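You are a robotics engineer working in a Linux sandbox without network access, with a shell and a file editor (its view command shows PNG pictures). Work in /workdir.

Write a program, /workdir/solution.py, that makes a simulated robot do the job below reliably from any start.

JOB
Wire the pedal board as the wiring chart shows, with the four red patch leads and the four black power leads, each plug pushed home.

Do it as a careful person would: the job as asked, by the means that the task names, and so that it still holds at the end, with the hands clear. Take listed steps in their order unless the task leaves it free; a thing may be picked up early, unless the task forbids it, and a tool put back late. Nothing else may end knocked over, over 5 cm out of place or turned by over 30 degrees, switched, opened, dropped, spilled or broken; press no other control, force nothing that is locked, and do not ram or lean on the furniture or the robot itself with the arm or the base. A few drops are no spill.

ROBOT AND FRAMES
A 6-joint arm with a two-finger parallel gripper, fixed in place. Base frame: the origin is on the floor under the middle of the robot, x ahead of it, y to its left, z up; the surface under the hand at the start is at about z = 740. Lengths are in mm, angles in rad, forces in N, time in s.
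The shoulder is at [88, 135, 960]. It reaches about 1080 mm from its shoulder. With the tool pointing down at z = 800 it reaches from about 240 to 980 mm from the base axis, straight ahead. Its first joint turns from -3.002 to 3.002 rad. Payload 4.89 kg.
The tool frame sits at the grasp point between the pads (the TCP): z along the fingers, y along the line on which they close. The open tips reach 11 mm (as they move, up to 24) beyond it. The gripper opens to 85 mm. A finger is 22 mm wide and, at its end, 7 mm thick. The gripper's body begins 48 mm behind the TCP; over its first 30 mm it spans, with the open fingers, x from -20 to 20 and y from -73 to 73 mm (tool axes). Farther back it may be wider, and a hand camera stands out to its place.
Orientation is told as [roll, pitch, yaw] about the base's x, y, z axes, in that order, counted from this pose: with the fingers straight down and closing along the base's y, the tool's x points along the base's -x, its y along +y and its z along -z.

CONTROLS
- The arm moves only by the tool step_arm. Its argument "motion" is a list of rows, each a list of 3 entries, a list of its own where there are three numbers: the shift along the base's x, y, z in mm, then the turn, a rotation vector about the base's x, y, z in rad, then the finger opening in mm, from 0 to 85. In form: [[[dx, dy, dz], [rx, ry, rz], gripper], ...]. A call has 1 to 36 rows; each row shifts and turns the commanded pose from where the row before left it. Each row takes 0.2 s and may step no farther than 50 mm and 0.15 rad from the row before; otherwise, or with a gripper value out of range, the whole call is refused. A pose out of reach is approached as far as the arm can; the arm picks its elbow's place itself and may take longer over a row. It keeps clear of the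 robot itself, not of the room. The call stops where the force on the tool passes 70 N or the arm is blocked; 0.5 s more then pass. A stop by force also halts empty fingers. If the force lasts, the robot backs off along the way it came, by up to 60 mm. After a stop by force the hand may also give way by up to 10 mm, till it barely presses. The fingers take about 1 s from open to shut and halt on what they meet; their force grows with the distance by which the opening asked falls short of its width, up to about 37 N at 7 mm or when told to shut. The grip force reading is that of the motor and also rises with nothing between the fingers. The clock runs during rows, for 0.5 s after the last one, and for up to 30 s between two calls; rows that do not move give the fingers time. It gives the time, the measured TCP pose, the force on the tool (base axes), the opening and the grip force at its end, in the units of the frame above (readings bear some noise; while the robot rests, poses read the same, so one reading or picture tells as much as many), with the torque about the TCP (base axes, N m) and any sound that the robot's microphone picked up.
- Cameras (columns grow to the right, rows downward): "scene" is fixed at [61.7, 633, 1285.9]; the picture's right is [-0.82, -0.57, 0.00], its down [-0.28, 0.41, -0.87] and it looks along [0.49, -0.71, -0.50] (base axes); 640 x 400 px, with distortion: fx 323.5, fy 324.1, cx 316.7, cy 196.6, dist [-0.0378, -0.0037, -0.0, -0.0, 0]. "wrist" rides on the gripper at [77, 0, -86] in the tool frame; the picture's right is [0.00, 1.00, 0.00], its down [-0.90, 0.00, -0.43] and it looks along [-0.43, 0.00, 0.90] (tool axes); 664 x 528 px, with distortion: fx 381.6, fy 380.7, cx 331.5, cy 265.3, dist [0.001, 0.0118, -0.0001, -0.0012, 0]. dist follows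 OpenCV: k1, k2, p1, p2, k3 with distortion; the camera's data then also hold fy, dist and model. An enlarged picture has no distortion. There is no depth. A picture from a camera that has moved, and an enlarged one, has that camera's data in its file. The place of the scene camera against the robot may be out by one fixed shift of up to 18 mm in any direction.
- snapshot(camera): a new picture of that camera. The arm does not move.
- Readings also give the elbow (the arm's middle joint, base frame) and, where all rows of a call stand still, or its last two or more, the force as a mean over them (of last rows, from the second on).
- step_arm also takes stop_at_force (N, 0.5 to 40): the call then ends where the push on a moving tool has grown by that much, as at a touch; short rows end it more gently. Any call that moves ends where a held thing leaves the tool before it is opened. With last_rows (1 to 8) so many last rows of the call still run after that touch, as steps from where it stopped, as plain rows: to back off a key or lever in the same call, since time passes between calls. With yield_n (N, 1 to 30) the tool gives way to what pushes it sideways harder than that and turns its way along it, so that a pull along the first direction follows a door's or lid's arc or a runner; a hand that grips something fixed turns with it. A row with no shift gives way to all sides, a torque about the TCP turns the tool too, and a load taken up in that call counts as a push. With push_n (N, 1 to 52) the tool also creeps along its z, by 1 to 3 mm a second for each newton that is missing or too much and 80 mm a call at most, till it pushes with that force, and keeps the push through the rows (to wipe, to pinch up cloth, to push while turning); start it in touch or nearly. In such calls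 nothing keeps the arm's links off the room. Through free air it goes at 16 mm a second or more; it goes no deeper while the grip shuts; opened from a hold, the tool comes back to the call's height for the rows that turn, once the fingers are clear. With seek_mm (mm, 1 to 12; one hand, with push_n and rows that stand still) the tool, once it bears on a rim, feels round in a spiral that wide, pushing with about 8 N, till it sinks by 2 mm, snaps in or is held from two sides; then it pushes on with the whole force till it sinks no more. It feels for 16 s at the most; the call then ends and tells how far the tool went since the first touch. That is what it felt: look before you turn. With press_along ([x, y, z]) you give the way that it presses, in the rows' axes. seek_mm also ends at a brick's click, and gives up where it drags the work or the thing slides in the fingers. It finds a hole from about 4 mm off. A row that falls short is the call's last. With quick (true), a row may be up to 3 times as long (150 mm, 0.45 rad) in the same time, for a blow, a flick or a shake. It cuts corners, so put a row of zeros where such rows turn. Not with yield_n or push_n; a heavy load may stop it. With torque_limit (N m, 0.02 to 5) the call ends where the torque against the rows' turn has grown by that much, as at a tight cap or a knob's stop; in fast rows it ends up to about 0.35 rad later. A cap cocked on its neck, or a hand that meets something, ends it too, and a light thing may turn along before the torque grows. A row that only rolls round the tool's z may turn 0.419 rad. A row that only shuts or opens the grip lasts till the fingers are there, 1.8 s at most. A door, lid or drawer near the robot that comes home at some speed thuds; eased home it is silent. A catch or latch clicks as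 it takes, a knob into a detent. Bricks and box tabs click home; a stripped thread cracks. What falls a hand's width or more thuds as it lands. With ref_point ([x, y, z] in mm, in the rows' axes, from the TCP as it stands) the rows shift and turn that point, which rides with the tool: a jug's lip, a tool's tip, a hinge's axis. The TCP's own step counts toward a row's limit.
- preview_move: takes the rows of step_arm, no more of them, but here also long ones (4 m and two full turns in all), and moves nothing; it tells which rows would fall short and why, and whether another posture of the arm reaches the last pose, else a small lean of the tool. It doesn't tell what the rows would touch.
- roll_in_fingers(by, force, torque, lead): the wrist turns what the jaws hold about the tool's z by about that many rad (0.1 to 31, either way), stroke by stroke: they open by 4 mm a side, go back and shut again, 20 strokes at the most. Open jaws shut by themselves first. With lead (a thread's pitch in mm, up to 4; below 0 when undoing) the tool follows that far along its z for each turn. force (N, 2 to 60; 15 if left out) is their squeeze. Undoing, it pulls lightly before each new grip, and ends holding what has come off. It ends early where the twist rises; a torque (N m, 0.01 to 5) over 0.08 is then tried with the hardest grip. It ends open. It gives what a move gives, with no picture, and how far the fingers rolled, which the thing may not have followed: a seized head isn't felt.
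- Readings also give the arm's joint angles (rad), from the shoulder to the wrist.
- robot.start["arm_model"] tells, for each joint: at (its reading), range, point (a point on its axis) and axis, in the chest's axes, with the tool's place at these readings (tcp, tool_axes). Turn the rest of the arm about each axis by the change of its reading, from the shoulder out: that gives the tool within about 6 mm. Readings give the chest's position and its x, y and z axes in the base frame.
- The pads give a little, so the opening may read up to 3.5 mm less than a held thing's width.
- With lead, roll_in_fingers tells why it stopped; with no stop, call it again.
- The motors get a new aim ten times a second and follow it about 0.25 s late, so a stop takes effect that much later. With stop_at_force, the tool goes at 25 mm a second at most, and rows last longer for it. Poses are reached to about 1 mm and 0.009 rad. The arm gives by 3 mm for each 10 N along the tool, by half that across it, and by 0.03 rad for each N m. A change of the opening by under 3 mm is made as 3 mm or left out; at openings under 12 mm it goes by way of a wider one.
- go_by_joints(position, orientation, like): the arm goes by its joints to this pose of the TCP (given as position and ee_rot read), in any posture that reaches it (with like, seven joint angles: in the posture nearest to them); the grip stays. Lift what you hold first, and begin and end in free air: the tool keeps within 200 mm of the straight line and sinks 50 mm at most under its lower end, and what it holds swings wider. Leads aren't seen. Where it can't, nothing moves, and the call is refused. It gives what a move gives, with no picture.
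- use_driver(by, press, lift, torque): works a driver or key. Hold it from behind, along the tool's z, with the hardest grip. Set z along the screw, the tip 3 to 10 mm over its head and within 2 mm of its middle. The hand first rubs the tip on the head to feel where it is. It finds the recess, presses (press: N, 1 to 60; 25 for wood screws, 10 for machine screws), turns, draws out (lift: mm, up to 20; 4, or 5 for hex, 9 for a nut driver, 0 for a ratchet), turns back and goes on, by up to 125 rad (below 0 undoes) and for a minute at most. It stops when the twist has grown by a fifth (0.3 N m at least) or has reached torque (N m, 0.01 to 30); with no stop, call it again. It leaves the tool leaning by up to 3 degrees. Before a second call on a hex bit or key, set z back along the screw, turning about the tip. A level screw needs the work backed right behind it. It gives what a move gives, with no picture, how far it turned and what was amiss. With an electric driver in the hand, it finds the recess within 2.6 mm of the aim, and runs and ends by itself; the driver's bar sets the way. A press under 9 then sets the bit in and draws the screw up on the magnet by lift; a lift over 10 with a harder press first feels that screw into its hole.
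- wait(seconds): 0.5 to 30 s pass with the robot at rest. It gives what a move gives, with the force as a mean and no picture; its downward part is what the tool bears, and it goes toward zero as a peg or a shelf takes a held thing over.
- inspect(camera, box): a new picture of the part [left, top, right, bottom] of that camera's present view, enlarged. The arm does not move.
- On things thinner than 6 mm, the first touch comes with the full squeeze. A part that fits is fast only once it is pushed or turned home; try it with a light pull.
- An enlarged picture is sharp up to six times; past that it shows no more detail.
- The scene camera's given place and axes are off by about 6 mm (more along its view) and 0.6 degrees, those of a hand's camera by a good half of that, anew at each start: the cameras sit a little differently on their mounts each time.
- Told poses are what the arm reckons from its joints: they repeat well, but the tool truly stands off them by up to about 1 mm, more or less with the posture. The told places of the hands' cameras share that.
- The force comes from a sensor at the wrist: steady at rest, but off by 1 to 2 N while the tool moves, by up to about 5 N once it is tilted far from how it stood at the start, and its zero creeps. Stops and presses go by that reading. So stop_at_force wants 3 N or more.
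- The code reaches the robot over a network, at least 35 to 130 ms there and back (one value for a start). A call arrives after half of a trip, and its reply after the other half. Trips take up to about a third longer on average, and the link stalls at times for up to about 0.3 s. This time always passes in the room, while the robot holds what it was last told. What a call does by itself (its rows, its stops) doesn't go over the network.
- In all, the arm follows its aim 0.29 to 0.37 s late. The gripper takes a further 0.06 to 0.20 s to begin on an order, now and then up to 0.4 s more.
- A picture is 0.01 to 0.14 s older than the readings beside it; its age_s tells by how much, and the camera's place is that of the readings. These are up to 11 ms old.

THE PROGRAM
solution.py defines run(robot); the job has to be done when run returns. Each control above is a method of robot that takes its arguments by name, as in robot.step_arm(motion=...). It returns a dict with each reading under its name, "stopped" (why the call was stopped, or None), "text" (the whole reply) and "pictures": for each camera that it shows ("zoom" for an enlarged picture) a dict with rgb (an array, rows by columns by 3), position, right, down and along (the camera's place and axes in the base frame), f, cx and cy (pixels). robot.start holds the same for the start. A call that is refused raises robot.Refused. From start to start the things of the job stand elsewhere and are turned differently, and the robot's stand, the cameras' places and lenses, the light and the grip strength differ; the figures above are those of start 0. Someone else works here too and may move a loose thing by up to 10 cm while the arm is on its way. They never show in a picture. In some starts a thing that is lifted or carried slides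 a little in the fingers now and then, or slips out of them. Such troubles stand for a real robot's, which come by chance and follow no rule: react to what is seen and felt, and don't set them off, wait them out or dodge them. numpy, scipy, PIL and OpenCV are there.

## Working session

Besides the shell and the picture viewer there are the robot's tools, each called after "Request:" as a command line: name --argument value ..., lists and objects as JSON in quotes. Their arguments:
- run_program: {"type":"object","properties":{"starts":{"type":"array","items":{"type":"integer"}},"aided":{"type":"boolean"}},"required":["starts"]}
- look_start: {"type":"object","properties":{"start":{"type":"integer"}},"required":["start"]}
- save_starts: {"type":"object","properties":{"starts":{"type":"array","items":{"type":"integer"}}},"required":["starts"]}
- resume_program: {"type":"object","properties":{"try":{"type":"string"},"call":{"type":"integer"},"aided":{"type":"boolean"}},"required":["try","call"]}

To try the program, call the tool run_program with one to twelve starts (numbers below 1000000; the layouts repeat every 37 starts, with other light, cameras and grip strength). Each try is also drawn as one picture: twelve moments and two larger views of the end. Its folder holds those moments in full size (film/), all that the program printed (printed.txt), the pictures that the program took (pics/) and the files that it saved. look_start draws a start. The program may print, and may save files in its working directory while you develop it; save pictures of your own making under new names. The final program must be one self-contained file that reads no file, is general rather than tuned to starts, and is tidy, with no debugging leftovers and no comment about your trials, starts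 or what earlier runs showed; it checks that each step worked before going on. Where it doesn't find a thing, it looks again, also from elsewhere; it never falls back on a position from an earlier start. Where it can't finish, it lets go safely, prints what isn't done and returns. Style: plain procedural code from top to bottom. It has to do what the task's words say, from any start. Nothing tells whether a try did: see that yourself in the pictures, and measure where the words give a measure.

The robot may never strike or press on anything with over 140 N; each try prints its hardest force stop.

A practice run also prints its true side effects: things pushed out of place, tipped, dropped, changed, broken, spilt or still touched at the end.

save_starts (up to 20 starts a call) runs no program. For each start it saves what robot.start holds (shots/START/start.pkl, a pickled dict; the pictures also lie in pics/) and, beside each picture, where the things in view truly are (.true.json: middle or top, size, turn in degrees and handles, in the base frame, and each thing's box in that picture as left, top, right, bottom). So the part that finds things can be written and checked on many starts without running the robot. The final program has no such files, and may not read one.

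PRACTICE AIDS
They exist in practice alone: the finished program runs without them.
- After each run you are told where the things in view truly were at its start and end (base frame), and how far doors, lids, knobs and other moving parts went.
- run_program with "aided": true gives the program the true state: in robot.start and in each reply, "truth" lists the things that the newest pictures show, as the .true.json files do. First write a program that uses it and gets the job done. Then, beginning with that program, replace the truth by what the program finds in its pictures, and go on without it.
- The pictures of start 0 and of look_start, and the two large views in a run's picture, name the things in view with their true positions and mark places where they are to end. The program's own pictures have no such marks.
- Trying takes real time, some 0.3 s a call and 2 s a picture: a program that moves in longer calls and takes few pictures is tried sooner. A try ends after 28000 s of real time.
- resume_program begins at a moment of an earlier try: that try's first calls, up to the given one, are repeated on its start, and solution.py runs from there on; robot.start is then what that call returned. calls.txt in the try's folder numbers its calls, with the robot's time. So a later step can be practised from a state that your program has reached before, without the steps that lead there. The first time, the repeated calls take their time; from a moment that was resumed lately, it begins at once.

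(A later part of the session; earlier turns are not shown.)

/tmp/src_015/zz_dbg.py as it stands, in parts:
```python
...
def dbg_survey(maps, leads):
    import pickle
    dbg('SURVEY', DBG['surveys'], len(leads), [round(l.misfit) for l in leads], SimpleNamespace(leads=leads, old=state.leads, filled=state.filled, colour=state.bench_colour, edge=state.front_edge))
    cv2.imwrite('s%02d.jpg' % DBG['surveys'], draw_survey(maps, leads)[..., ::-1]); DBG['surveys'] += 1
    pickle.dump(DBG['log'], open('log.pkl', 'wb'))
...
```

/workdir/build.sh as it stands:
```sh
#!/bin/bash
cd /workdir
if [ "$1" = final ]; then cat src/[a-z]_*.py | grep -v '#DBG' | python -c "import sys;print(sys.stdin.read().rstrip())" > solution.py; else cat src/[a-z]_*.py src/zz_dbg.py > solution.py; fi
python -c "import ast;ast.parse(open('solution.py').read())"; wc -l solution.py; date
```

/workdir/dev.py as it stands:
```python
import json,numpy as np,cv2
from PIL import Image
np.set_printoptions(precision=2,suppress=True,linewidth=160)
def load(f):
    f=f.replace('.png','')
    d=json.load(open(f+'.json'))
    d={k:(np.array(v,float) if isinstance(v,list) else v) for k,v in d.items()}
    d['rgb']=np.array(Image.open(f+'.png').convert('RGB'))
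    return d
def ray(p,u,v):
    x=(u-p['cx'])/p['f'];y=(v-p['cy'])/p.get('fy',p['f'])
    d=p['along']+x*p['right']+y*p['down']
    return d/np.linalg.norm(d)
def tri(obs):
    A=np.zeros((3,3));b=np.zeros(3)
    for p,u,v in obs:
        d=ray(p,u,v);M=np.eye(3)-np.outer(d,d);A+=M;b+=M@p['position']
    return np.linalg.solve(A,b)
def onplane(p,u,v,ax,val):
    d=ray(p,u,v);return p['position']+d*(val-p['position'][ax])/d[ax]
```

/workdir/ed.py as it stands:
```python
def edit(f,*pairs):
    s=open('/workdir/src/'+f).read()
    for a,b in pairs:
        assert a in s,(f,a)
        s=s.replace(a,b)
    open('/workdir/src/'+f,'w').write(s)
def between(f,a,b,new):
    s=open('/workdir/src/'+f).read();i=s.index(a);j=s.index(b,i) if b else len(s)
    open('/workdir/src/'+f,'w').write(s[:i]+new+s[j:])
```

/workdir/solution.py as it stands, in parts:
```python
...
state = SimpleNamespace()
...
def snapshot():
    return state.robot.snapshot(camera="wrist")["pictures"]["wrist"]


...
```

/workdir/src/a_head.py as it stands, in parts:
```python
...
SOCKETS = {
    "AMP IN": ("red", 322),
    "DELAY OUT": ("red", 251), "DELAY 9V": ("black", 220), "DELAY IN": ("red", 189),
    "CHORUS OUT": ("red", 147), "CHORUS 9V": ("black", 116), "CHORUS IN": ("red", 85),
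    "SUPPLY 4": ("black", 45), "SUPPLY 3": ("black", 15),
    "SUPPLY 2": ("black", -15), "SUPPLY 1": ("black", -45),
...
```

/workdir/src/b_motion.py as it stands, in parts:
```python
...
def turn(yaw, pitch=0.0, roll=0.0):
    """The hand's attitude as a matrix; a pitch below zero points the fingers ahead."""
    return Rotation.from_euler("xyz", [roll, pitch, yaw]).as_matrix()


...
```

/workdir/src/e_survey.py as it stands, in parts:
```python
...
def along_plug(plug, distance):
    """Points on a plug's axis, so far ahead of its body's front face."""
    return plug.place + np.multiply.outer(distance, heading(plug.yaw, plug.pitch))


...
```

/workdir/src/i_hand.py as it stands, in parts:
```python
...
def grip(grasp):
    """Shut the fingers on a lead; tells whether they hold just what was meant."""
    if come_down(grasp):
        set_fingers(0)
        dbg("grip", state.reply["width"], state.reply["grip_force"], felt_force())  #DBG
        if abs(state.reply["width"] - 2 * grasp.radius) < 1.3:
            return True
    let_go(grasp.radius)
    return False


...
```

```bash
cd /workdir && cat > crop.py <<'E'
import sys
from PIL import Image, ImageDraw
# crop.py run y0 y1 scale cols n...   (board y range; survey pictures)
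run=sys.argv[1];y0,y1=int(sys.argv[2]),int(sys.argv[3]);sc=float(sys.argv[4]);cols=int(sys.argv[5])
ims=[]
for n in sys.argv[6:]:
    im=Image.open('runs/%s/s%02d.jpg'%(run,int(n))).crop((509-y1,0,509-y0,300))
    im=im.resize((int(im.width*sc),int(im.height*sc)),Image.LANCZOS);ImageDraw.Draw(im).text((3,3),n,fill=(0,255,255));ims.append(im)
w,h=ims[0].size
M=Image.new('RGB',(w*cols,h*((len(ims)+cols-1)//cols)))
for k,i in enumerate(ims): M.paste(i,(w*(k%cols),h*(k//cols)))
M.save('/tmp/m.png')
E
python crop.py 031_start24 0 400 1.3 3 0 12 13 14 15 16 17 18 19; grep -v ' seat ' runs/031_start24/log.txt | awk '$1>640 && $1<815' | cut -c1-200
```

```text
  646 p56 down 0.00 [0. 0. 0.] [ 0.25 -0.04  0.17] [ 0.27 -0.61  0.2 ] False
  648 p56 grip 11.60 42.10 [ 0.23 -0.49  0.36]
  662 p56 carried 0.00 True 11.60 [ 0.09 -0.2  -0.6 ] None
  664 p56 before [-13.98  -0.56   0.18] [ 0.38 -0.42  0.5 ] False
  666 p56 rim [-7.58 -0.76 -0.22] [-1.17 -1.55  0.5 ]
  670 p56 seek [ 0.92 -0.86  0.28] [-7.86 -0.19  0.85] snap stopped in row 3: it sank and bears again, or is held from two sides; the commanded pose is now the measured one
  672 p56 pressed [ 0.71 -0.19 -0.8 ] [-18.62   1.52   1.18] snap
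  685 p56 board (0.98 0.98) [ 0.3  -0.07] [-0.22 -0.11]
  685 p58 SURVEY 14 8 (4 6 3 2 10 10 8 11) .
  685 p58 JOB <black [-50.7 311.9   5.8] y0.91 p0.00 > DELAY 9V
  692 p60 close <black [-50.7 311.9   5.8] y0.91 p0.00 > <black [-51.  309.7   6.7] y0.89 p-0.00 > 0.70
  692 p60 crowded -30.00
  699 p60 down 0.00 [0. 0. 0.] [0.23 0.04 0.47] [ 0.36 -0.82  0.3 ] False
  701 p60 grip 11.20 41.60 [ 0.56 -0.85  0.3 ]
  709 p60 carried 0.00 True 11.20 [ 0.08 -0.4  -0.2 ] None
  711 p60 before [-14.06   0.24   0.17] [ 0.6  -0.03  0.2 ] False
  713 p60 rim [-9.09 -0.59 -0.53] [-0.5  -2.08 -1.3 ]
  717 p60 seek [ 1.14 -2.27  0.17] [-7.61 -1.43 -0.62] snap stopped in row 3: it sank and bears again, or is held from two sides; the commanded pose is now the measured one
  718 p60 pressed [ 0.69  1.22 -0.6 ] [-21.63   2.44   2.91] snap
  732 p60 board (0.98 0.99) [ 0.3  -0.16] [-0.04 -0.03]
  732 p62 SURVEY 15 8 (4 6 3 2 10 12 10 8) .
  732 p62 JOB <red [-92.3 186.5   7. ] y-0.20 p0.00 > DELAY OUT
  739 p64 close <red [-92.3 186.5   7. ] y-0.20 p0.00 > <red [-92.6 186.4   7.5] y-0.17 p-0.11 > 0.61
  739 p64 crowded 11.15
  739 p64 aside <red [-92.6 186.4   7.5] y-0.17 p-0.11 > [-159.69  197.85    6.45] 2.50 0.00 <red [-122.5  222.4    7. ] y-0.17 p0.00 >
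  745 p64 down 0.00 [0. 0. 0.] [ 0.4  -0.14  0.14] [ 0.29 -0.31  0.3 ] True
  747 p64 grip 3.60 42.30 [ 0.28 -0.41  0.35]
  760 p64 board (0.97 0.96) [ 0.18 -0.36] [-0.25 -0.36]
  760 p66 SURVEY 16 8 (4 6 3 2 9 12 10 9) .
  760 p66 JOB <red [-134.6  334.4    7. ] y0.71 p0.00 > AMP IN
  767 p68 close <red [-134.6  334.4    7. ] y0.71 p0.00 > <red [-133.4  333.6    7. ] y0.68 p-0.02 > 0.76
  767 p68 crowded -30.00
  774 p68 down 0.00 [0. 0. 0.] [0.08 0.24 0.11] [ 0.36 -0.82  0.2 ] False
  776 p68 grip 14.00 41.90 [ 0.25 -0.57  0.15]
  784 p68 carried 0.00 True 14.00 [ 0.71  0.27 -0.6 ] None
  786 p68 before [-34.25   0.01  -0.2 ] [ 0.39 -0.32  0.  ] False
  793 p68 push AMP IN [ 2.06 -0.79 -0.5 ] [-14.52  -2.15   1.25] (0.01 0.24 -0.04) snap False
  794 p68 pressed [ 2.26 -0.01  0.  ] [-19.74  -1.95   2.44] snap
  808 p68 board (0.97 0.96) [ 0.12 -0.36] [-0.37 -0.3 ]
  808 p70 SURVEY 17 8 (2 4 6 3 10 13 11 9) .
  808 p70 JOB <red [-97.2 176.8   7. ] y-0.83 p0.00 > DELAY OUT
  814 p72 close <red [-97.2 176.8   7. ] y-0.83 p0.00 > <red [-95.5 175.8   7. ] y-0.78 p-0.11 > 0.65
  814 p72 crowded 7.33
  814 p72 aside <red [-95.5 175.8   7. ] y-0.78 p-0.11 > [-85.58 166.05   5.48] 3.20 0.80 <red [-91.5 235.9   7. ] y-0.35 p0.00 >
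```

View /tmp/m.png

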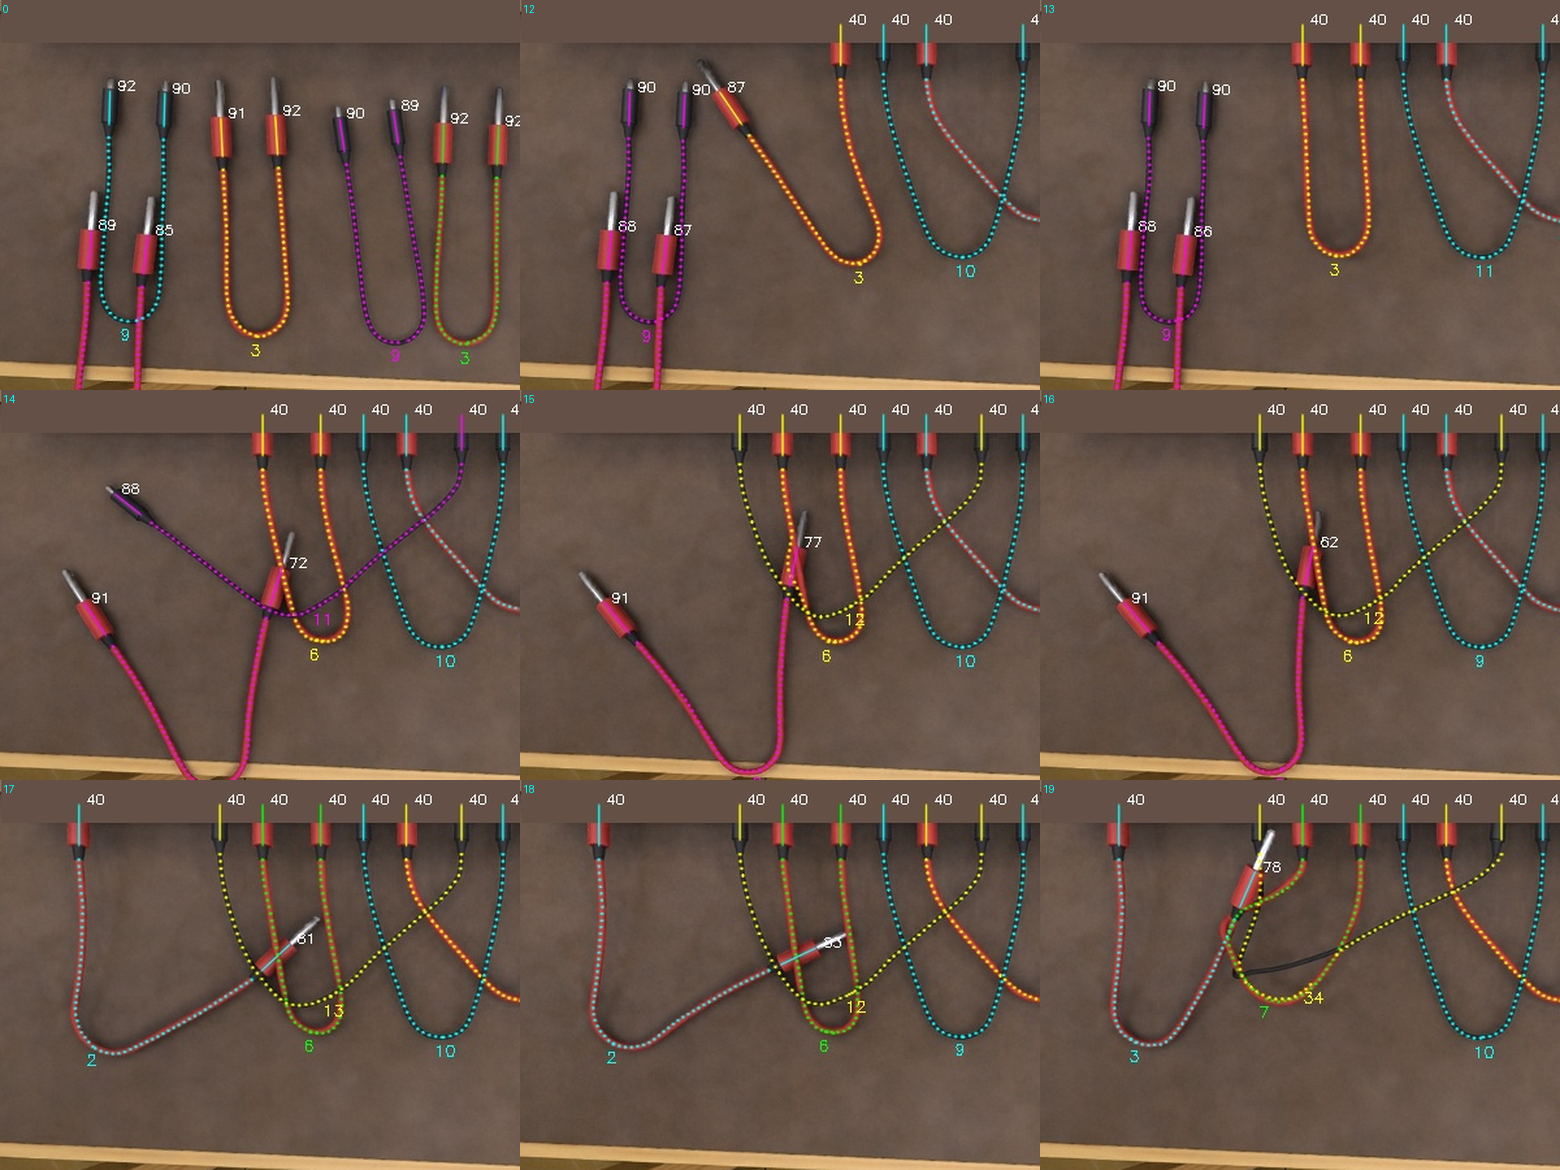

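```bash
cd /workdir && awk '$2>730 && $2<762' runs/031_start24/calls.txt; grep -v ' seat \| board ' runs/031_start61/log.txt | awk '$1>720' | head -70 | cut -c1-180; python crop.py 031_start61 0 400 1.3 3 15 16 18 19 20 21 22 25 31
```

```text
359 731.8 s step_arm
360 731.9 s snapshot
361 732.0 s inspect
362 732.2 s inspect
363 735.9 s step_arm
364 736.0 s inspect
365 738.6 s step_arm
366 738.8 s inspect
367 740.8 s step_arm
368 745.4 s step_arm
369 747.2 s step_arm
370 748.8 s step_arm
371 753.2 s step_arm
372 757.6 s step_arm
373 760.0 s step_arm
374 760.1 s snapshot
375 760.2 s inspect
376 760.3 s inspect
  727 p68 close <red [-134.4  334.9    7. ] y0.74 p0.00 > <red [-134.5  333.9    6.9] y0.71 p-0.01 > 0.78
  727 p68 crowded -30.00
  734 p68 down 0.00 [0. 0. 0.] [-0.15  0.1   0.3 ] [ 0.4   0.08 -1.1 ] False
  736 p68 grip 13.90 39.90 [ 0.47 -0.24 -0.95]
  744 p68 carried 0.00 True 13.90 [ 0.99 -0.14 -1.4 ] None
  745 p68 before [-34.11   0.11   0.13] [ 0.3  -0.11 -0.4 ] False
  752 p68 push AMP IN [ 1.81 -0.1  -0.97] [-14.84   0.08  -1.29] (-0.09 0.29 0.01) snap False
  753 p68 pressed [ 2.01 -0.01 -0.1 ] [-20.02   0.7    1.47] snap
  766 p68 NOTE BOARDMOVED
  768 p70 SURVEY 17 8 (2 4 7 3 10 12 11 9) .
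  768 p70 JOB <red [-94.6 176.1   7. ] y-0.79 p0.00 > DELAY OUT
  774 p72 close <red [-94.6 176.1   7. ] y-0.79 p0.00 > <red [-94.7 175.8   7.9] y-0.74 p-0.14 > 0.65
  774 p72 crowded 6.99
  774 p72 aside <red [-94.7 175.8   7.9] y-0.74 p-0.14 > [-84.49 166.45   5.91] 3.20 0.80 <red [-91.1 235.4   7. ] y-0.35 p0.00 >
  781 p72 down 0.00 [0. 0. 0.] [ 0.44 -0.4   8.39] [ 0.18 -0.51  0.4 ] True
  793 p74 SURVEY 18 8 (2 4 7 3 10 13 12 9) .
  793 p74 JOB <red [-100.5  169.8    7. ] y-1.13 p0.00 > DELAY OUT
  800 p76 close <red [-100.5  169.8    7. ] y-1.13 p0.00 > <red [-100.   168.3    7.4] y-1.12 p-0.07 > 0.71
  800 p76 crowded -0.71
  806 p76 down 0.00 [ 10.56 -21.55   0.  ] [-0.01 -0.07 -0.26] [0.02 0.5  0.1 ] False
  811 p76 grip 13.70 39.40 [ 0.9  -0.12  0.4 ]
  820 p76 carried 13.03 False 13.70 [ 0.75 -3.34 -2.6 ] stopped in row 5: the force on the tool changed by as much as was asked; the commanded pose now lies on the row's line, as f
  836 p76 NOTE CAUGHT
  836 p76 caught [-79.84 234.53  88.49] [ 2.9  -6.74 -3.7 ]
  840 p76 NOTE CAUGHT
  840 p76 caught [-66.21 234.92  97.49] [ 2.45 -5.62 -4.7 ]
  850 p78 SURVEY 19 8 (2 4 6 3 10 24 11 9) .
  850 p78 JOB <red [-70.2 194.4   7. ] y-0.93 p0.00 > DELAY OUT
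  857 p80 close <red [-70.2 194.4   7. ] y-0.93 p0.00 > <red [-70.5 194.    8. ] y-0.86 p-0.15 > 0.76
  857 p80 crowded 5.36
  857 p80 aside <red [-70.5 194.    8. ] y-0.86 p-0.15 > [-124.89  262.69    5.58] 2.50 0.00 <red [-70.4 265.9   7. ] y-0.86 p0.00 >
  863 p80 down 0.00 [0. 0. 0.] [-0.21  0.22 -0.01] [0.53 0.68 0.2 ] False
  865 p80 grip 3.60 39.60 [0.17 1.08 0.11]
  878 p82 SURVEY 20 8 (2 4 6 3 10 24 11 8) .
  878 p82 JOB <red [-70.9 193.8   7. ] y-0.94 p0.00 > DELAY OUT
  885 p84 close <red [-70.9 193.8   7. ] y-0.94 p0.00 > <red [-71.1 193.3   7.6] y-0.88 p-0.15 > 0.74
  885 p84 crowded 4.62
  885 p84 aside <red [-71.1 193.3   7.6] y-0.88 p-0.15 > [-127.66  266.44    5.32] 2.50 0.00 <red [-70.9 265.1   7. ] y-0.88 p0.00 >
  892 p84 down 0.00 [0. 0. 0.] [ 0.31 -0.02 -0.01] [0.85 1.16 0.2 ] True
  893 p84 grip 3.60 39.50 [0.49 0.85 0.03]
  906 p86 SURVEY 21 8 (2 4 6 3 10 24 11 9) .
  906 p86 JOB <red [-70.1 194.4   7. ] y-0.93 p0.00 > DELAY OUT
  913 p88 close <red [-70.1 194.4   7. ] y-0.93 p0.00 > <red [-69.9 193.8   7.7] y-0.87 p-0.15 > 0.73
  913 p88 crowded 6.38
  913 p88 aside <red [-69.9 193.8   7.7] y-0.87 p-0.15 > [-148.76  285.76    3.75] 2.50 0.00 <red [-59.8 253.7   7. ] y-0.87 p0.00 >
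  920 p88 down 0.00 [0. 0. 0.] [ 0.56 -0.18  0.09] [-0.39  0.32  0.2 ] False
  921 p88 grip 3.60 39.70 [-0.23  0.26  0.03]
  934 p90 SURVEY 22 8 (2 5 6 3 10 23 11 9) .
  934 p90 JOB <red [-69.9 194.7   7. ] y-0.93 p0.00 > DELAY OUT
  941 p92 close <red [-69.9 194.7   7. ] y-0.93 p0.00 > <red [-69.9 193.4   7. ] y-0.87 p-0.16 > 0.73
  941 p92 crowded 5.51
  941 p92 aside <red [-69.9 193.4   7. ] y-0.87 p-0.16 > [-128.21  266.09    5.32] 2.50 0.00 <red [-59.8 253.2   7. ] y-0.87 p0.00 >
  948 p92 down 0.00 [0. 0. 0.] [0.06 0.36 0.09] [0.13 0.59 0.7 ] True
  950 p92 grip 3.60 40.40 [0.2  0.6  0.45]
  963 p94 SURVEY 23 8 (2 4 6 3 9 23 11 9) .
  963 p94 JOB <red [-70.5 193.8   7. ] y-0.94 p0.00 > DELAY OUT
  969 p96 close <red [-70.5 193.8   7. ] y-0.94 p0.00 > <red [-70.3 193.1   6.9] y-0.88 p-0.16 > 0.73
  969 p96 crowded 6.17
  969 p96 aside <red [-70.3 193.1   6.9] y-0.88 p-0.16 > [-141.57  279.2     4.26] 2.50 0.00 <red [-70.1 264.9   7. ] y-0.88 p0.00 >
  976 p96 down 0.00 [0. 0. 0.] [ 0.08 -0.13  0.19] [ 0.64  0.77 -0.1 ] False
  978 p96 grip 3.60 39.70 [ 0.28  0.98 -0.09]
  991 p98 SURVEY 24 8 (2 4 6 3 10 23 11 9) .
  991 p98 JOB <red [-70.5 194.1   7. ] y-0.94 p0.00 > DELAY OUT
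  998 p100 close <red [-70.5 194.1   7. ] y-0.94 p0.00 > <red [-70.6 193.    7.4] y-0.88 p-0.16 > 0.74
  998 p100 crowded 6.01
  998 p100 aside <red [-70.6 193.    7.4] y-0.88 p-0.16 > [-121.45  259.22    5.82] 2.50 0.00 <red [-70.5 264.8   7. ] y-0.88 p0.00 >
 1004 p100 down 0.00 [0. 0. 0.] [-0.11  0.22 -0.01] [-0.02  1.8  -0.1 ] False
 1006 p100 grip 3.60 39.10 [ 0.1   1.38 -0.46]
 1019 p102 SURVEY 25 8 (2 4 6 3 10 23 11 9) .
 1019 p102 JOB <red [-69.7 193.8   7. ] y-0.93 p0.00 > DELAY OUT
```

View /tmp/m.png

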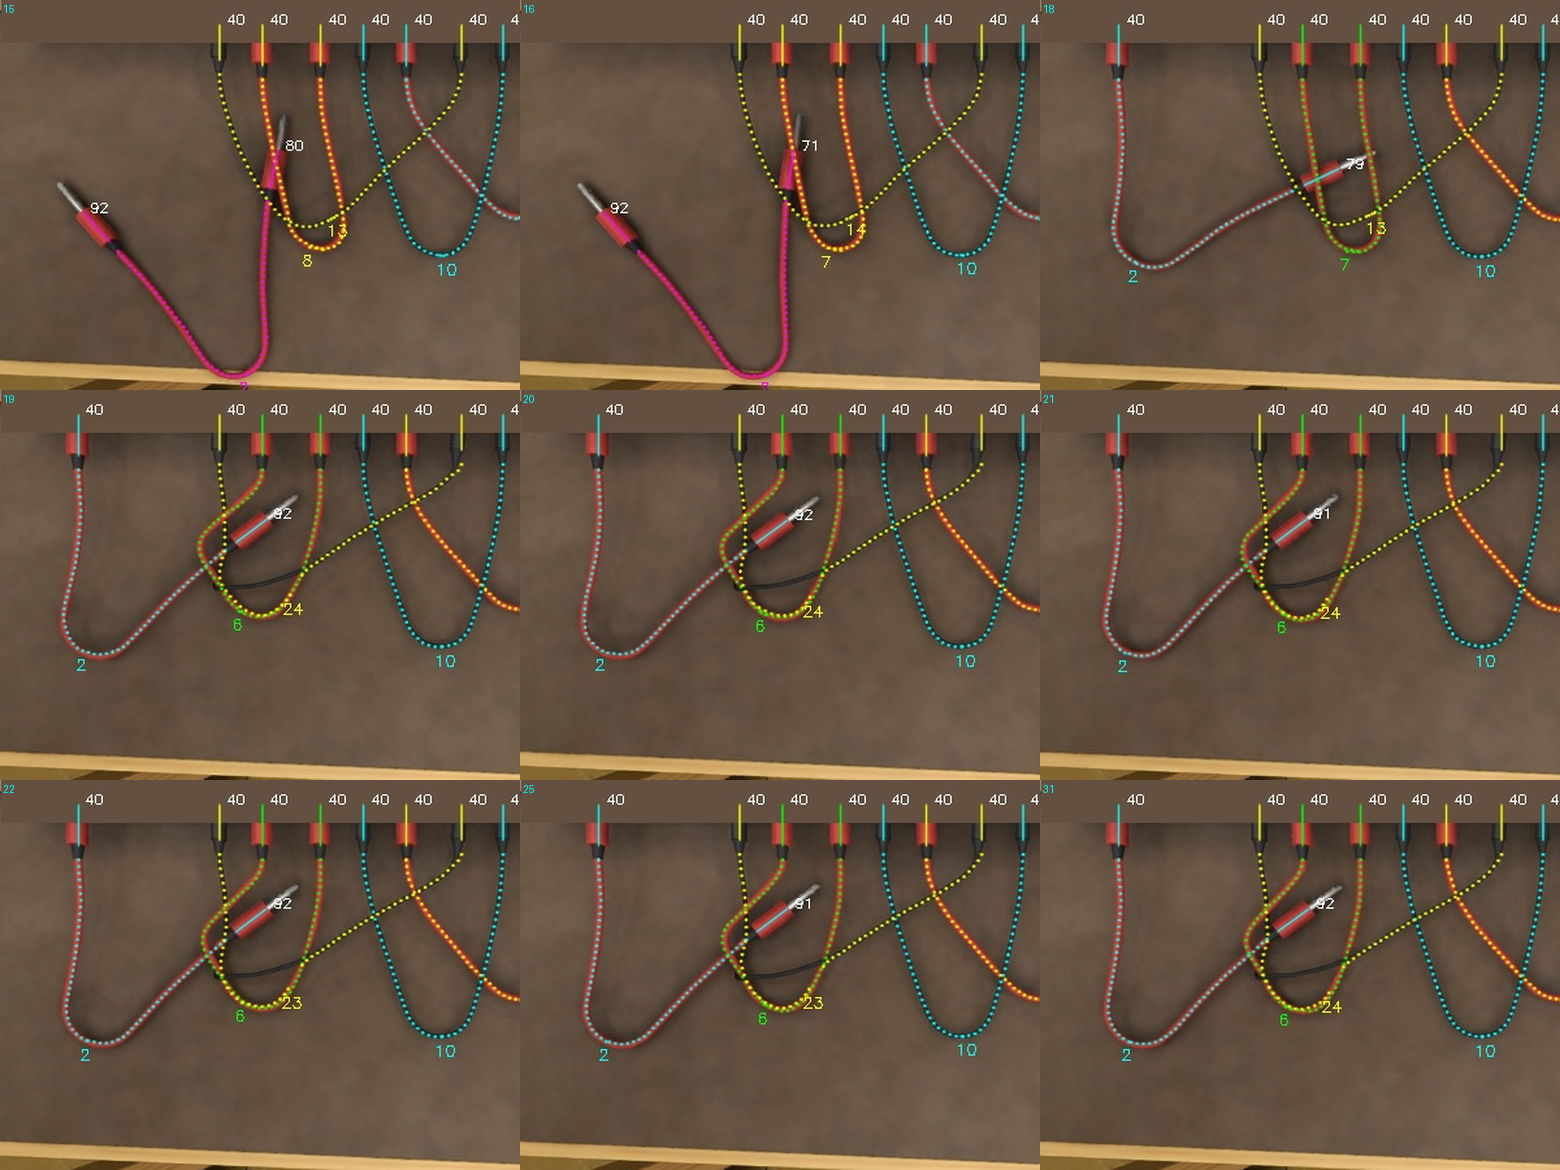

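```bash
cd /workdir && cat exp.sh inject.py dev2.py; python - <<'E'
import glob,pickle,numpy as np,collections
w=collections.defaultdict(list)
for f in sorted(glob.glob('runs/02[2-9]*/log.pkl')+glob.glob('runs/03*/log.pkl')):
    log=pickle.load(open(f,'rb'));r=None
    for e in log:
        if e[1]=='JOB': r={'red':7,'black':5.75}[e[2].kind];k='firm'
        if e[1]=='aside': r=e[4];k='light'
        if e[1]=='grip': w[k,r].append(e[2])
for k in sorted(w): print(k,len(w[k]),sorted(collections.Counter(w[k]).items()))
E
```

```text
#!/bin/bash
# usage: exp.sh rundir expfile  -> solution.py = sources (without z_run) + dbg + experiment with calibration of rundir
cd /workdir
python - "$1" "$2" <<'PY'
import sys,glob,pickle
o,a,m=pickle.load(open(sys.argv[1]+'/cal.pkl','rb'))
s=''.join(open(f).read() for f in sorted(glob.glob('src/[a-y]_*.py')))+open('src/zz_dbg.py').read()
s+='''
def setup(robot):
    state.robot, state.reply, state.heard = robot, robot.start, ""
    state.filled, state.leads, state.wired, state.pedal_tops = set(), [], set(), []
    state.aim = measured_pose(); state.lens=snapshot()
    state.failures, state.setbacks, state.chance = [], 0, np.random.default_rng(0)
    state.origin,state.axes,state.mount=np.array(%r),np.array(%r),np.array(%r)
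    np.set_printoptions(precision=2,suppress=True,linewidth=160)
'''%(o.tolist(),a.tolist(),m.tolist())
s+=open(sys.argv[2]).read()
open('solution.py','w').write(s)
PY

_carry, _in_hand = carry, in_hand
INJ = {}
def _rng():
    if 'r' not in INJ: INJ['r'] = np.random.default_rng(int(abs(state.origin[0]) * 1000) + SEED)
    return INJ['r']
def in_hand(plug):
    p, a = _in_hand(plug)
    r = _rng()
    if r.random() < P_SLIDE:
        d = np.array([r.uniform(-5, 5), 0, r.uniform(-1, 4)]); t = r.uniform(-0.12, 0.12)
        dbg("NOTE", "slide(%.0f,%.0f,%.2f)" % (d[0], d[2], t))
        c = p - a[:, 0] * 16
        return c + turn(0, t) @ (p - c) + d, turn(0, t) @ a
    return p, a
def carry(plug, grasp, held, place, yaw=0.0):
    r = _rng()
    if r.random() < P_DROP:
        s = min(r.uniform(0.1, 1.2), 1)
        dbg("NOTE", "drop%.1f" % s)
        mid = plug.place + s * (place - plug.place); mid[2] = place[2]
        _carry(plug, grasp, held, mid, plug.yaw + s * (yaw - plug.yaw))
        set_fingers(24); set_fingers(0)
        feel_along(hand_for(held, place, yaw))
        return False
    return _carry(plug, grasp, held, place, yaw)
import glob,pickle,sys,os,time
from dev import load,Image,json
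exec(''.join(open(f).read() for f in sorted(glob.glob('/workdir/src/[a-y]_*.py'))))
np.set_printoptions(precision=2,suppress=True,linewidth=160)
def setcal(d):
    state.origin,state.axes,state.mount=pickle.load(open(d+'/cal.pkl','rb'))
def tile(ims,cols,out):
    h=max(i.shape[0] for i in ims);w=max(i.shape[1] for i in ims)
    M=np.zeros((h*((len(ims)+cols-1)//cols),w*cols,3),np.uint8)
    for k,i in enumerate(ims):
        if i.ndim==2:i=np.dstack([i]*3)
        M[h*(k//cols):h*(k//cols)+i.shape[0],w*(k%cols):w*(k%cols)+i.shape[1]]=np.clip(i,0,255)
    Image.fromarray(M).save(out)
def draw_survey(maps,leads,sc=1.0):
    im=np.clip(maps['rgb']*(100/state.bench_colour[0]),0,255).astype(np.uint8)[::-1,::-1].copy()
    if sc!=1: im=cv2.resize(im,None,fx=sc,fy=sc,interpolation=cv2.INTER_CUBIC)
    eye=maps['eye']
    def px(P):
        P=np.atleast_2d(P);q=eye[:2]+(P[:,:2]-eye[:2])*((eye[2]-5)/(eye[2]-P[:,2]))[:,None]
        return np.round(np.column_stack([MAP_Y[-1]-q[:,1],MAP_X[-1]-q[:,0]])*sc*16).astype(np.int32)
    cols=[(0,255,255),(255,255,0),(0,255,0),(255,0,255)]
    for k,l in enumerate(leads):
        c=cols[k%4]
        for q in px(l.cable): cv2.circle(im,tuple(q),10,c,-1,cv2.LINE_AA,4)
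        q=px(l.cable[len(l.cable)//2])[0]//16
        cv2.putText(im,'%.0f'%getattr(l,'misfit',0),(q[0]-5,q[1]+15),0,.4,c)
        for p in l.plugs:
            sh=SHAPES[p.kind];q=px(along_plug(p,np.array([-sh.body,0])))
            cv2.line(im,tuple(q[0]),tuple(q[1]),c,1,cv2.LINE_AA,4)
            if hasattr(p,'likeness'):cv2.putText(im,'%.0f'%(100*p.likeness),(q[1][0]//16+6,q[1][1]//16),0,.35,(255,255,255))
    return im[int(30*sc):int(-30*sc),int(90*sc):int(-110*sc)]
def runlog(d):
    setcal(d)
    log=pickle.load(open(d+'/log.pkl','rb'))
    zs=sorted(glob.glob(d+'/pics/*_zoom.png'),key=lambda f:int(os.path.basename(f).split('_')[0]))
    return log,zs
def draw_outline(pic,plug,sides=True,col=(0,255,0),im=None,gain=1.6):
    if im is None: im=np.clip(pic['rgb']*gain,0,255).astype(np.uint8)
    a,b=outline_pixels(pic,outline(plug.kind),np.r_[plug.place,plug.yaw,plug.pitch][None],0)
    for q in a[0]: cv2.circle(im,tuple(np.round(q*16).astype(int)),16,col,-1,cv2.LINE_AA,4)
    return im
('firm', 5.75) 585 [(11.0, 2), (11.1, 6), (11.2, 44), (11.3, 8), (11.5, 227), (11.6, 187), (11.7, 88), (11.8, 22), (12.1, 1)]
('firm', 7) 589 [(11.2, 1), (11.5, 2), (11.6, 2), (13.6, 9), (13.7, 10), (13.9, 147), (14.0, 281), (14.1, 137)]
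('light', 1.75) 13 [(1.0, 1), (1.5, 1), (1.9, 2), (2.0, 1), (2.3, 1), (2.4, 4), (2.5, 3)]
('light', 2.5) 19 [(3.6, 15), (4.3, 1), (4.4, 1), (8.1, 2)]
('light', 5.75) 5 [(11.2, 2), (11.6, 1), (11.7, 2)]
('light', 7.0) 7 [(13.5, 1), (13.6, 1), (13.9, 1), (14.0, 3), (14.1, 1)]
```

```bash
cd /workdir && cat > snare.py <<'E'
from dev2 import *
rows=[]
for f in sorted(sum([glob.glob('runs/%s*/log.pkl'%a) for a in sys.argv[1:]],[])):
    log=pickle.load(open(f,'rb'));cur=None
    for e in log:
        if e[1]=='SURVEY': leads=e[5].leads;n=e[2]
        if e[1]=='JOB':
            plug,name=e[2],e[3];y=SOCKETS[name][1];out=[]
            for l in leads:
                if all(p.socket for p in l.plugs):
                    c=np.float32(np.vstack([l.plugs[0].place,l.cable,l.plugs[1].place])[:,:2])
                    d=[cv2.pointPolygonTest(c,tuple(along_plug(plug,a)[:2]),True) for a in (-16.,8.)]
                    ys=sorted(p.place[1] for p in l.plugs)
                    if max(d)>0: out.append((l.kind[0],round(max(ys[0]-y,y-ys[1])),round(d[0]),round(d[1])))
            cur=[f[5:-8],n,name,out,''] 
            if out: rows.append(cur)
        if e[1]=='aside':cur[4]+=' ASIDE%.1f'%e[4]
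        if e[1]=='down' and np.any(e[3]):cur[4]+=' entry%s'%(e[3]@turn(plug.yaw)).round()
        if e[1]=='carried':cur[4]+=' carried %s F%.1f'%(e[3],np.linalg.norm(e[5]))
        if e[1]=='pressed':cur[4]+=' in'
rows.sort(key=lambda r:max(o[1] for o in r[3]))
print(len(rows))
for r in rows:
    if max(o[1] for o in r[3])>0 or 'False' in r[4]: print(*r)
E
python snare.py 019 02 031
```

```text
208
022_start0 8 SUPPLY 2 [('b', 30, 60, 48)]  carried True F0.2 in
022_start10 6 SUPPLY 2 [('b', 30, 33, 54)]  carried True F0.7 in
022_start11 9 SUPPLY 2 [('b', 30, 34, 50)]  carried True F0.4 in
022_start6 9 SUPPLY 2 [('b', 30, 27, 43)]  carried True F1.3 in
022_start8 8 SUPPLY 2 [('b', 30, 65, 41)]  carried True F1.0 in
023_start11 8 SUPPLY 2 [('b', 30, 35, 52)]  carried True F0.6 in
023_start18 10 SUPPLY 2 [('b', 30, 50, 26)]  carried True F1.4 in
023_start19 6 SUPPLY 2 [('b', 30, 53, 54)]  carried True F0.3 in
023_start6 8 SUPPLY 2 [('b', 30, 27, 42)]  carried True F1.1 in
024_start37 10 SUPPLY 2 [('b', 30, 61, 48)]  carried True F0.9 in
024_start38 6 SUPPLY 2 [('b', 30, 20, 41)]  entry[2. 0. 0.] carried True F1.0 in
024_start38 17 SUPPLY 2 [('b', 30, 27, 37)]  entry[-4. -0.  0.] carried True F0.8 in
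024_start43 8 SUPPLY 2 [('b', 30, 27, 43)]  carried True F1.0 in
024_start44 9 SUPPLY 2 [('b', 30, 23, 40)]  entry[ 2. -0.  0.] carried True F0.8 in
024_start45 2 SUPPLY 2 [('b', 30, 65, 41)]  carried True F1.3 in
024_start47 6 SUPPLY 2 [('b', 30, 33, 56)]  carried True F0.9 in
025_start48 12 SUPPLY 2 [('b', 30, 35, 52)]  carried True F0.5 in
025_start50 8 SUPPLY 2 [('b', 30, 53, 29)]  carried True F1.8 in
025_start52 9 SUPPLY 2 [('b', 30, 34, 44)]  carried True F0.6 in
025_start55 9 SUPPLY 2 [('b', 30, 50, 26)]  carried True F1.2 in
026_start74 9 SUPPLY 2 [('b', 30, 60, 47)]  carried True F0.9 in
026_start75 8 SUPPLY 2 [('b', 30, 21, 40)]  entry[6. 0. 0.] carried True F0.9 in
026_start84 8 SUPPLY 2 [('b', 30, 34, 56)]  carried True F1.1
026_start84 9 SUPPLY 2 [('r', -70, 25, 29), ('b', 30, 12, 3)] 
026_start84 11 SUPPLY 2 [('r', -70, 26, 33), ('b', 30, 8, -1)] 
026_start84 12 SUPPLY 2 [('r', -70, 25, 33), ('b', 30, 9, -1)] 
026_start84 13 SUPPLY 2 [('r', -70, 26, 33), ('b', 30, 9, -1)] 
026_start84 20 SUPPLY 2 [('r', -70, 27, 35), ('b', 30, 5, -5)]  ASIDE5.8 carried True F1.5
026_start93 2 SUPPLY 2 [('b', 30, 51, 52)]  carried True F0.9 in
027_start74 8 SUPPLY 2 [('b', 30, 60, 48)]  carried True F0.8 in
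027_start80 8 SUPPLY 2 [('b', 30, 26, 42)]  carried True F1.1 in
027_start81 8 SUPPLY 2 [('b', 30, 22, 39)]  entry[2. 0. 0.] carried True F1.4 in
027_start82 8 SUPPLY 2 [('b', 30, 65, 41)]  carried True F0.5 in
027_start85 8 SUPPLY 2 [('b', 30, 35, 51)]  carried True F1.9 in
028_start111 8 SUPPLY 2 [('b', 30, 60, 48)]  carried True F0.9 in
029_start111 6 SUPPLY 2 [('b', 30, 60, 48)]  carried True F0.9 in
031_start56 2 SUPPLY 2 [('b', 30, 52, 54)]  carried True F0.9 in
031_start57 7 SUPPLY 2 [('b', 30, 44, 57)]  carried True F1.0 in
022_start2 15 DRIVE 9V [('r', 31, 20, -1)]  carried True F1.3 in
022_start5 17 DRIVE 9V [('r', 31, 12, 12)]  entry[14.  0.  0.] carried True F0.8 in
023_start17 2 DRIVE 9V [('r', 31, -18, 2)]  entry[-2. -0.  0.] carried True F1.3 in
024_start39 15 DRIVE 9V [('r', 31, 20, -1)]  carried True F2.1 in
024_start41 8 CHORUS OUT [('b', 31, 13, 21)]  entry[24.  0.  0.] carried True F0.8 in
024_start42 25 DRIVE 9V [('r', 31, 11, 11)]  entry[14.  0.  0.] carried True F0.1 in
025_start54 5 DRIVE 9V [('r', 31, 18, 3)]  carried True F1.2
026_start78 3 CHORUS OUT [('b', 31, 26, 10)]  carried True F0.5 in
026_start91 3 DRIVE 9V [('r', 31, 5, 17)]  entry[-22.  -1.   0.] carried True F1.1 in
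027_start76 15 DRIVE 9V [('r', 31, 19, -2)]  carried True F0.5 in
027_start79 7 DRIVE 9V [('r', 31, 12, 11)]  entry[14.  0.  0.] carried True F0.5 in
028_start113 15 DRIVE 9V [('r', 31, 21, 0)]  entry[2. 0. 0.] carried True F1.1 in
031_start24 15 DELAY OUT [('r', 62, 1, 0), ('b', 31, 14, 27)]  ASIDE2.5
031_start24 17 DELAY OUT [('r', 62, -5, 13), ('b', 31, 17, 40)]  ASIDE3.2
031_start24 18 DELAY OUT [('r', 62, -2, 20), ('b', 31, 17, 41)]  entry[26.  0.  0.] carried False F3.6
031_start61 15 DELAY OUT [('r', 62, -6, 1), ('b', 31, 15, 27)]  ASIDE2.5
031_start61 17 DELAY OUT [('r', 62, -5, 14), ('b', 31, 18, 41)]  ASIDE3.2
031_start61 18 DELAY OUT [('r', 62, 0, 20), ('b', 31, 19, 41)]  entry[24.  0.  0.] carried False F4.3
031_start61 19 DELAY OUT [('r', 62, 14, 13), ('b', 31, 12, 31)]  ASIDE2.5
031_start61 20 DELAY OUT [('r', 62, 14, 13), ('b', 31, 13, 31)]  ASIDE2.5
031_start61 21 DELAY OUT [('r', 62, 12, 12), ('b', 31, 12, 30)]  ASIDE2.5
031_start61 22 DELAY OUT [('r', 62, 13, 12), ('b', 31, 11, 30)]  ASIDE2.5
031_start61 23 DELAY OUT [('r', 62, 12, 13), ('b', 31, 11, 30)]  ASIDE2.5
031_start61 24 DELAY OUT [('r', 62, 12, 13), ('b', 31, 12, 30)]  ASIDE2.5
031_start61 25 DELAY OUT [('r', 62, 12, 13), ('b', 31, 12, 31)]  ASIDE2.5
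031_start61 26 DELAY OUT [('r', 62, 12, 13), ('b', 31, 12, 31)]  ASIDE2.5
031_start61 27 DELAY OUT [('r', 62, 12, 13), ('b', 31, 12, 31)]  ASIDE2.5
031_start61 28 DELAY OUT [('r', 62, 12, 13), ('b', 31, 12, 31)]  ASIDE2.5
031_start61 29 DELAY OUT [('r', 62, 12, 13), ('b', 31, 12, 31)]  ASIDE2.5
031_start61 30 DELAY OUT [('r', 62, 13, 14), ('b', 31, 13, 31)]  ASIDE2.5
031_start61 31 DELAY OUT [('r', 62, 12, 14), ('b', 31, 13, 31)]  ASIDE2.5
031_start59 10 PHASE OUT [('b', 100, 3, 2)]  ASIDE2.5
023_start15 4 DRIVE 9V [('b', 104, 32, 36)]  carried True F0.3 in
023_start16 8 DRIVE 9V [('b', 104, 20, 28)]  entry[8. 0. 0.] carried True F0.7 in
025_start53 14 DRIVE 9V [('b', 104, 20, 28)]  entry[2. 0. 0.] carried True F1.4
027_start89 4 DRIVE 9V [('b', 104, 33, 36)]  carried True F0.7 in
027_start90 6 DRIVE 9V [('b', 104, 19, 28)]  entry[8. 0. 0.] carried True F1.3 in
031_start21 4 DRIVE 9V [('b', 104, 44, 39)]  carried True F0.4 in
031_start24 4 DRIVE 9V [('b', 104, 35, 37)]  carried True F0.6 in
031_start58 4 DRIVE 9V [('b', 104, 44, 39)]  carried True F1.1 in
031_start59 8 DRIVE 9V [('b', 104, 34, 35)]  carried True F1.3 in
031_start61 4 DRIVE 9V [('b', 104, 34, 37)]  carried True F0.8 in
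```

```bash
cd /workdir && cat > resume.py <<'E'
import sys,pickle,re,os
# resume.py RUN_DIR SURVEY_NO : appends a practice entry point to the debug build, prints the call number
d='runs/'+sys.argv[1];n=int(sys.argv[2]);os.system('./build.sh >/dev/null')
log=pickle.load(open(d+'/log.pkl','rb'));e=[e for e in log if e[1]=='SURVEY' and e[2]==n][0][5]
o,a,m=getattr(e,'cal',None) or pickle.load(open(d+'/cal.pkl','rb'))
t=float([l for l in open(d+'/log.txt') if ' SURVEY %d '%n in l][0].split()[0])
calls=[l.split() for l in open(d+'/calls.txt')]
c=[int(c[0]) for c in calls if c[3]=='step_arm' and float(c[1])<t+.5][-1]
open('solution.py','a').write('''
_find = find_board
def find_board():
    if state.pedal_tops: return _find()
    state.origin,state.axes,state.mount=np.array(%r),np.array(%r),np.array(%r)
    state.filled=set(%r)
_begin = begin
def begin(robot):
    robot.start["pictures"]=robot.snapshot(camera="wrist")["pictures"]
    _begin(robot)
'''%(o.tolist(),a.tolist(),m.tolist(),sorted(e.filled)))
print(sys.argv[1],'call',c)
E
python - <<'E'
from ed import *
edit('zz_dbg.py',("edge=state.front_edge))","edge=state.front_edge, cal=(state.origin, state.axes, state.mount)))"))
edit('i_hand.py',
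('''        if abs(state.reply["width"] - 2 * grasp.radius) < 1.3:
''','''        sinks_in = 2.8 if grasp.radius < 3.5 else 1.3    # thin things sink into the pads
        if -sinks_in < state.reply["width"] - 2 * grasp.radius < 1.3:
'''))
E
python resume.py 031_start61 19
```

```text
031_start61 call 440
```

Request:
resume_program --try "031_start61" --call 440

```text
start 61: the program ran to its end; ended at 1063 s after 138 calls; force stops 0; side effects: none; picture: runs/032_start61/film.png
truly, at the start (base frame, mm): red patch lead middle [473.0, -807.0, 743.0]; red patch plug middle [575.0, -788.0, 747.0], turned -68.0 degrees; red patch plug middle [559.0, -749.0, 747.0], turned -68.0 degrees; black power lead middle [507.0, -685.0, 742.0]; black power plug middle [603.0, -708.0, 746.0], turned -91.0 degrees; black power plug middle [604.0, -666.0, 746.0], turned -91.0 degrees; black power lead middle [500.0, -606.0, 742.0]; black power plug middle [597.0, -630.0, 746.0], turned -92.0 degrees; black power plug middle [598.0, -588.0, 746.0], turned -92.0 degrees; red patch lead middle [503.0, -519.0, 743.0]; red patch plug middle [605.0, -539.0, 747.0], turned -89.0 degrees; red patch plug middle [604.0, -497.0, 747.0], turned -89.0 degrees; black power lead middle [506.0, -458.0, 742.0]; black power plug middle [605.0, -461.0, 746.0], turned -79.0 degrees; black power plug middle [597.0, -419.0, 746.0], turned -79.0 degrees; red patch lead middle [502.0, -356.0, 743.0]
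truly, at the end (base frame, mm): red patch lead middle [581.0, -724.0, 764.0]; red patch plug middle [683.0, -742.0, 775.0], turned -88.0 degrees; red patch plug middle [681.0, -700.0, 775.0], turned -88.0 degrees; black power lead middle [576.0, -626.0, 757.0]; black power plug middle [671.0, -669.0, 775.0], turned -88.0 degrees; black power plug middle [667.0, -568.0, 775.0], turned -87.0 degrees; black power lead middle [587.0, -689.0, 760.0]; black power plug middle [676.0, -773.0, 775.0], turned -88.0 degrees; black power plug middle [668.0, -598.0, 775.0], turned -87.0 degrees; red patch lead middle [584.0, -557.0, 763.0]; red patch plug middle [678.0, -637.0, 775.0], turned -88.0 degrees; red patch plug middle [671.0, -468.0, 775.0], turned -87.0 degrees; black power lead middle [570.0, -493.0, 759.0]; black power plug middle [666.0, -538.0, 775.0], turned -88.0 degrees; black power plug middle [662.0, -437.0, 775.0], turned -87.0 degrees; red patch lead middle [573.0, -368.0, 770.0]
All eight leads are wired as the chart shows, each plug home.
```

```bash
cd /workdir && python summ.py 032; grep -v ' seat \| board ' runs/032_start61/log.txt | cut -c1-150; python crop.py 032_start61 0 400 1.3 3 $(seq 0 $(($(ls runs/032_start61/s*.jpg | wc -l)-1)))
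```

```text
032_start61  0:DeO/ASIDEc/w3.6 1:DeO/sw/s8-----/BOARDMOVED/GAP DELAY 9V 1.1 3:DeO/sw+ END16 OK
  850 p0 cal [ 678.76 -552.39  739.31] [-1.47  2.    3.58 -0.   -0.   -0.01]
  851 p2 SURVEY 0 8 (2 5 6 4 10 23 11 9) .
  851 p2 JOB <red [-69.4 194.4   7. ] y-0.91 p0.00 > DELAY OUT
  858 p4 close <red [-69.4 194.4   7. ] y-0.91 p0.00 > <red [-69.5 194.    7.7] y-0.86 p-0.15 > 0.75
  858 p4 crowded 4.33
  858 p4 aside <red [-69.5 194.    7.7] y-0.86 p-0.15 > [-121.81  258.41    5.82] 2.50 0.00 <red [-79.3 259.9   7. ] y-0.86 p0.00 >
  865 p4 down 0.00 [0. 0. 0.] [ 0.19 -0.41  0.39] [-0.05  1.2   0.2 ] False
  867 p4 grip 3.60 40.30 [-0.19  1.25  0.08]
  884 p6 SURVEY 1 8 (3 5 4 4 10 32 11 9) .
  884 p6 JOB <red [-78.8 244.3   7. ] y-0.86 p0.00 > DELAY OUT
  890 p8 close <red [-78.8 244.3   7. ] y-0.86 p0.00 > <red [-78.8 238.6  17.7] y-0.84 p0.04 > 0.47
  890 p8 crowded -3.30
  896 p8 down 0.00 [-14.71  16.36   0.  ] [-0.31 -0.38 -0.33] [-0.32 -0.39  0.2 ] False
  901 p8 grip 13.90 39.90 [-1.68  1.45 -0.23]
  911 p8 carried 49.38 True 13.90 [ 1.07 -0.75  1.2 ] None
  913 p8 before [-34.03   0.91  -0.17] [-1.56  0.97 -0.8 ] False
  914 p8 rim [-32.94   0.76  -1.07] [ 0.7  -0.03 -0.9 ]
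  936 p8 seek [7.84 1.53 0.93] [-6.4  -0.66 -3.21]  None
  937 p8 push DELAY OUT [7.26 0.53 2.3 ] [-7.98  2.22 -0.14] (-0.11 0.17 0.05)  False
  939 p8 push DELAY OUT [ 7.44 -0.41  2.9 ] [-9.37  0.7   1.17] (0.05 0.12 0.03)  False
  941 p8 push DELAY OUT [7.76 0.29 3.1 ] [-10.99  -0.03   1.07] (0.05 0.18 0.04)  False
  943 p8 push DELAY OUT [6.88 0.64 1.7 ] [-15.95   1.32   1.2 ] (0.11 0.25 0.05)  False
  945 p8 push DELAY OUT [7.29 0.08 3.9 ] [-19.48   2.04   3.24] (0.02 0.31 0.05)  False
  947 p8 pressed [9.11 0.52 1.2 ] [-20.18   0.74  -0.67] 
  961 p8 NOTE BOARDMOVED
  962 p10 SURVEY 2 8 (2 5 5 4 10 19 11 10) .
  978 p26 NOTE GAP DELAY 9V 1.1
  982 p26 down 0.00 [0. 0. 0.] [0.25 0.46 0.19] [ 0.02  0.6  -0.3 ] False
  984 p26 grip 11.20 39.30 [ 0.1   0.44 -0.3 ]
  986 p26 pressed [ 1.    0.06 -0.2 ] [-14.24   1.99   3.15] snap
  999 p28 SURVEY 3 8 (2 5 5 4 10 18 11 9) .
  999 p28 JOB <red [-30.9 233.2   7. ] y-0.46 p0.00 > DELAY OUT
 1006 p30 close <red [-30.9 233.2   7. ] y-0.46 p0.00 > <red [-31.2 232.1   7.3] y-0.48 p-0.01 > 0.72
 1006 p30 crowded -3.21
 1012 p30 down 0.00 [-5.32  2.77  0.  ] [-0.01  0.07 -0.06] [0.32 0.39 0.5 ] False
 1016 p30 grip 13.90 39.60 [0.47 0.71 0.26]
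 1022 p30 carried 30.11 True 13.90 [ 0.02  0.4  -1.5 ] None
 1024 p30 before [-33.72   0.24  -0.91] [ 0.01  0.3  -0.6 ] False
 1030 p30 push DELAY OUT [ 0.8   0.03 -0.31] [-18.96   3.1    1.58] (0.03 0.26 0.13) snap False
 1032 p30 pressed [0.9 0.1 0. ] [-19.33   2.96   1.59] snap
 1045 p32 SURVEY 4 8 (3 5 5 4 11 18 11 9) .
 1063 p48 END 16
```

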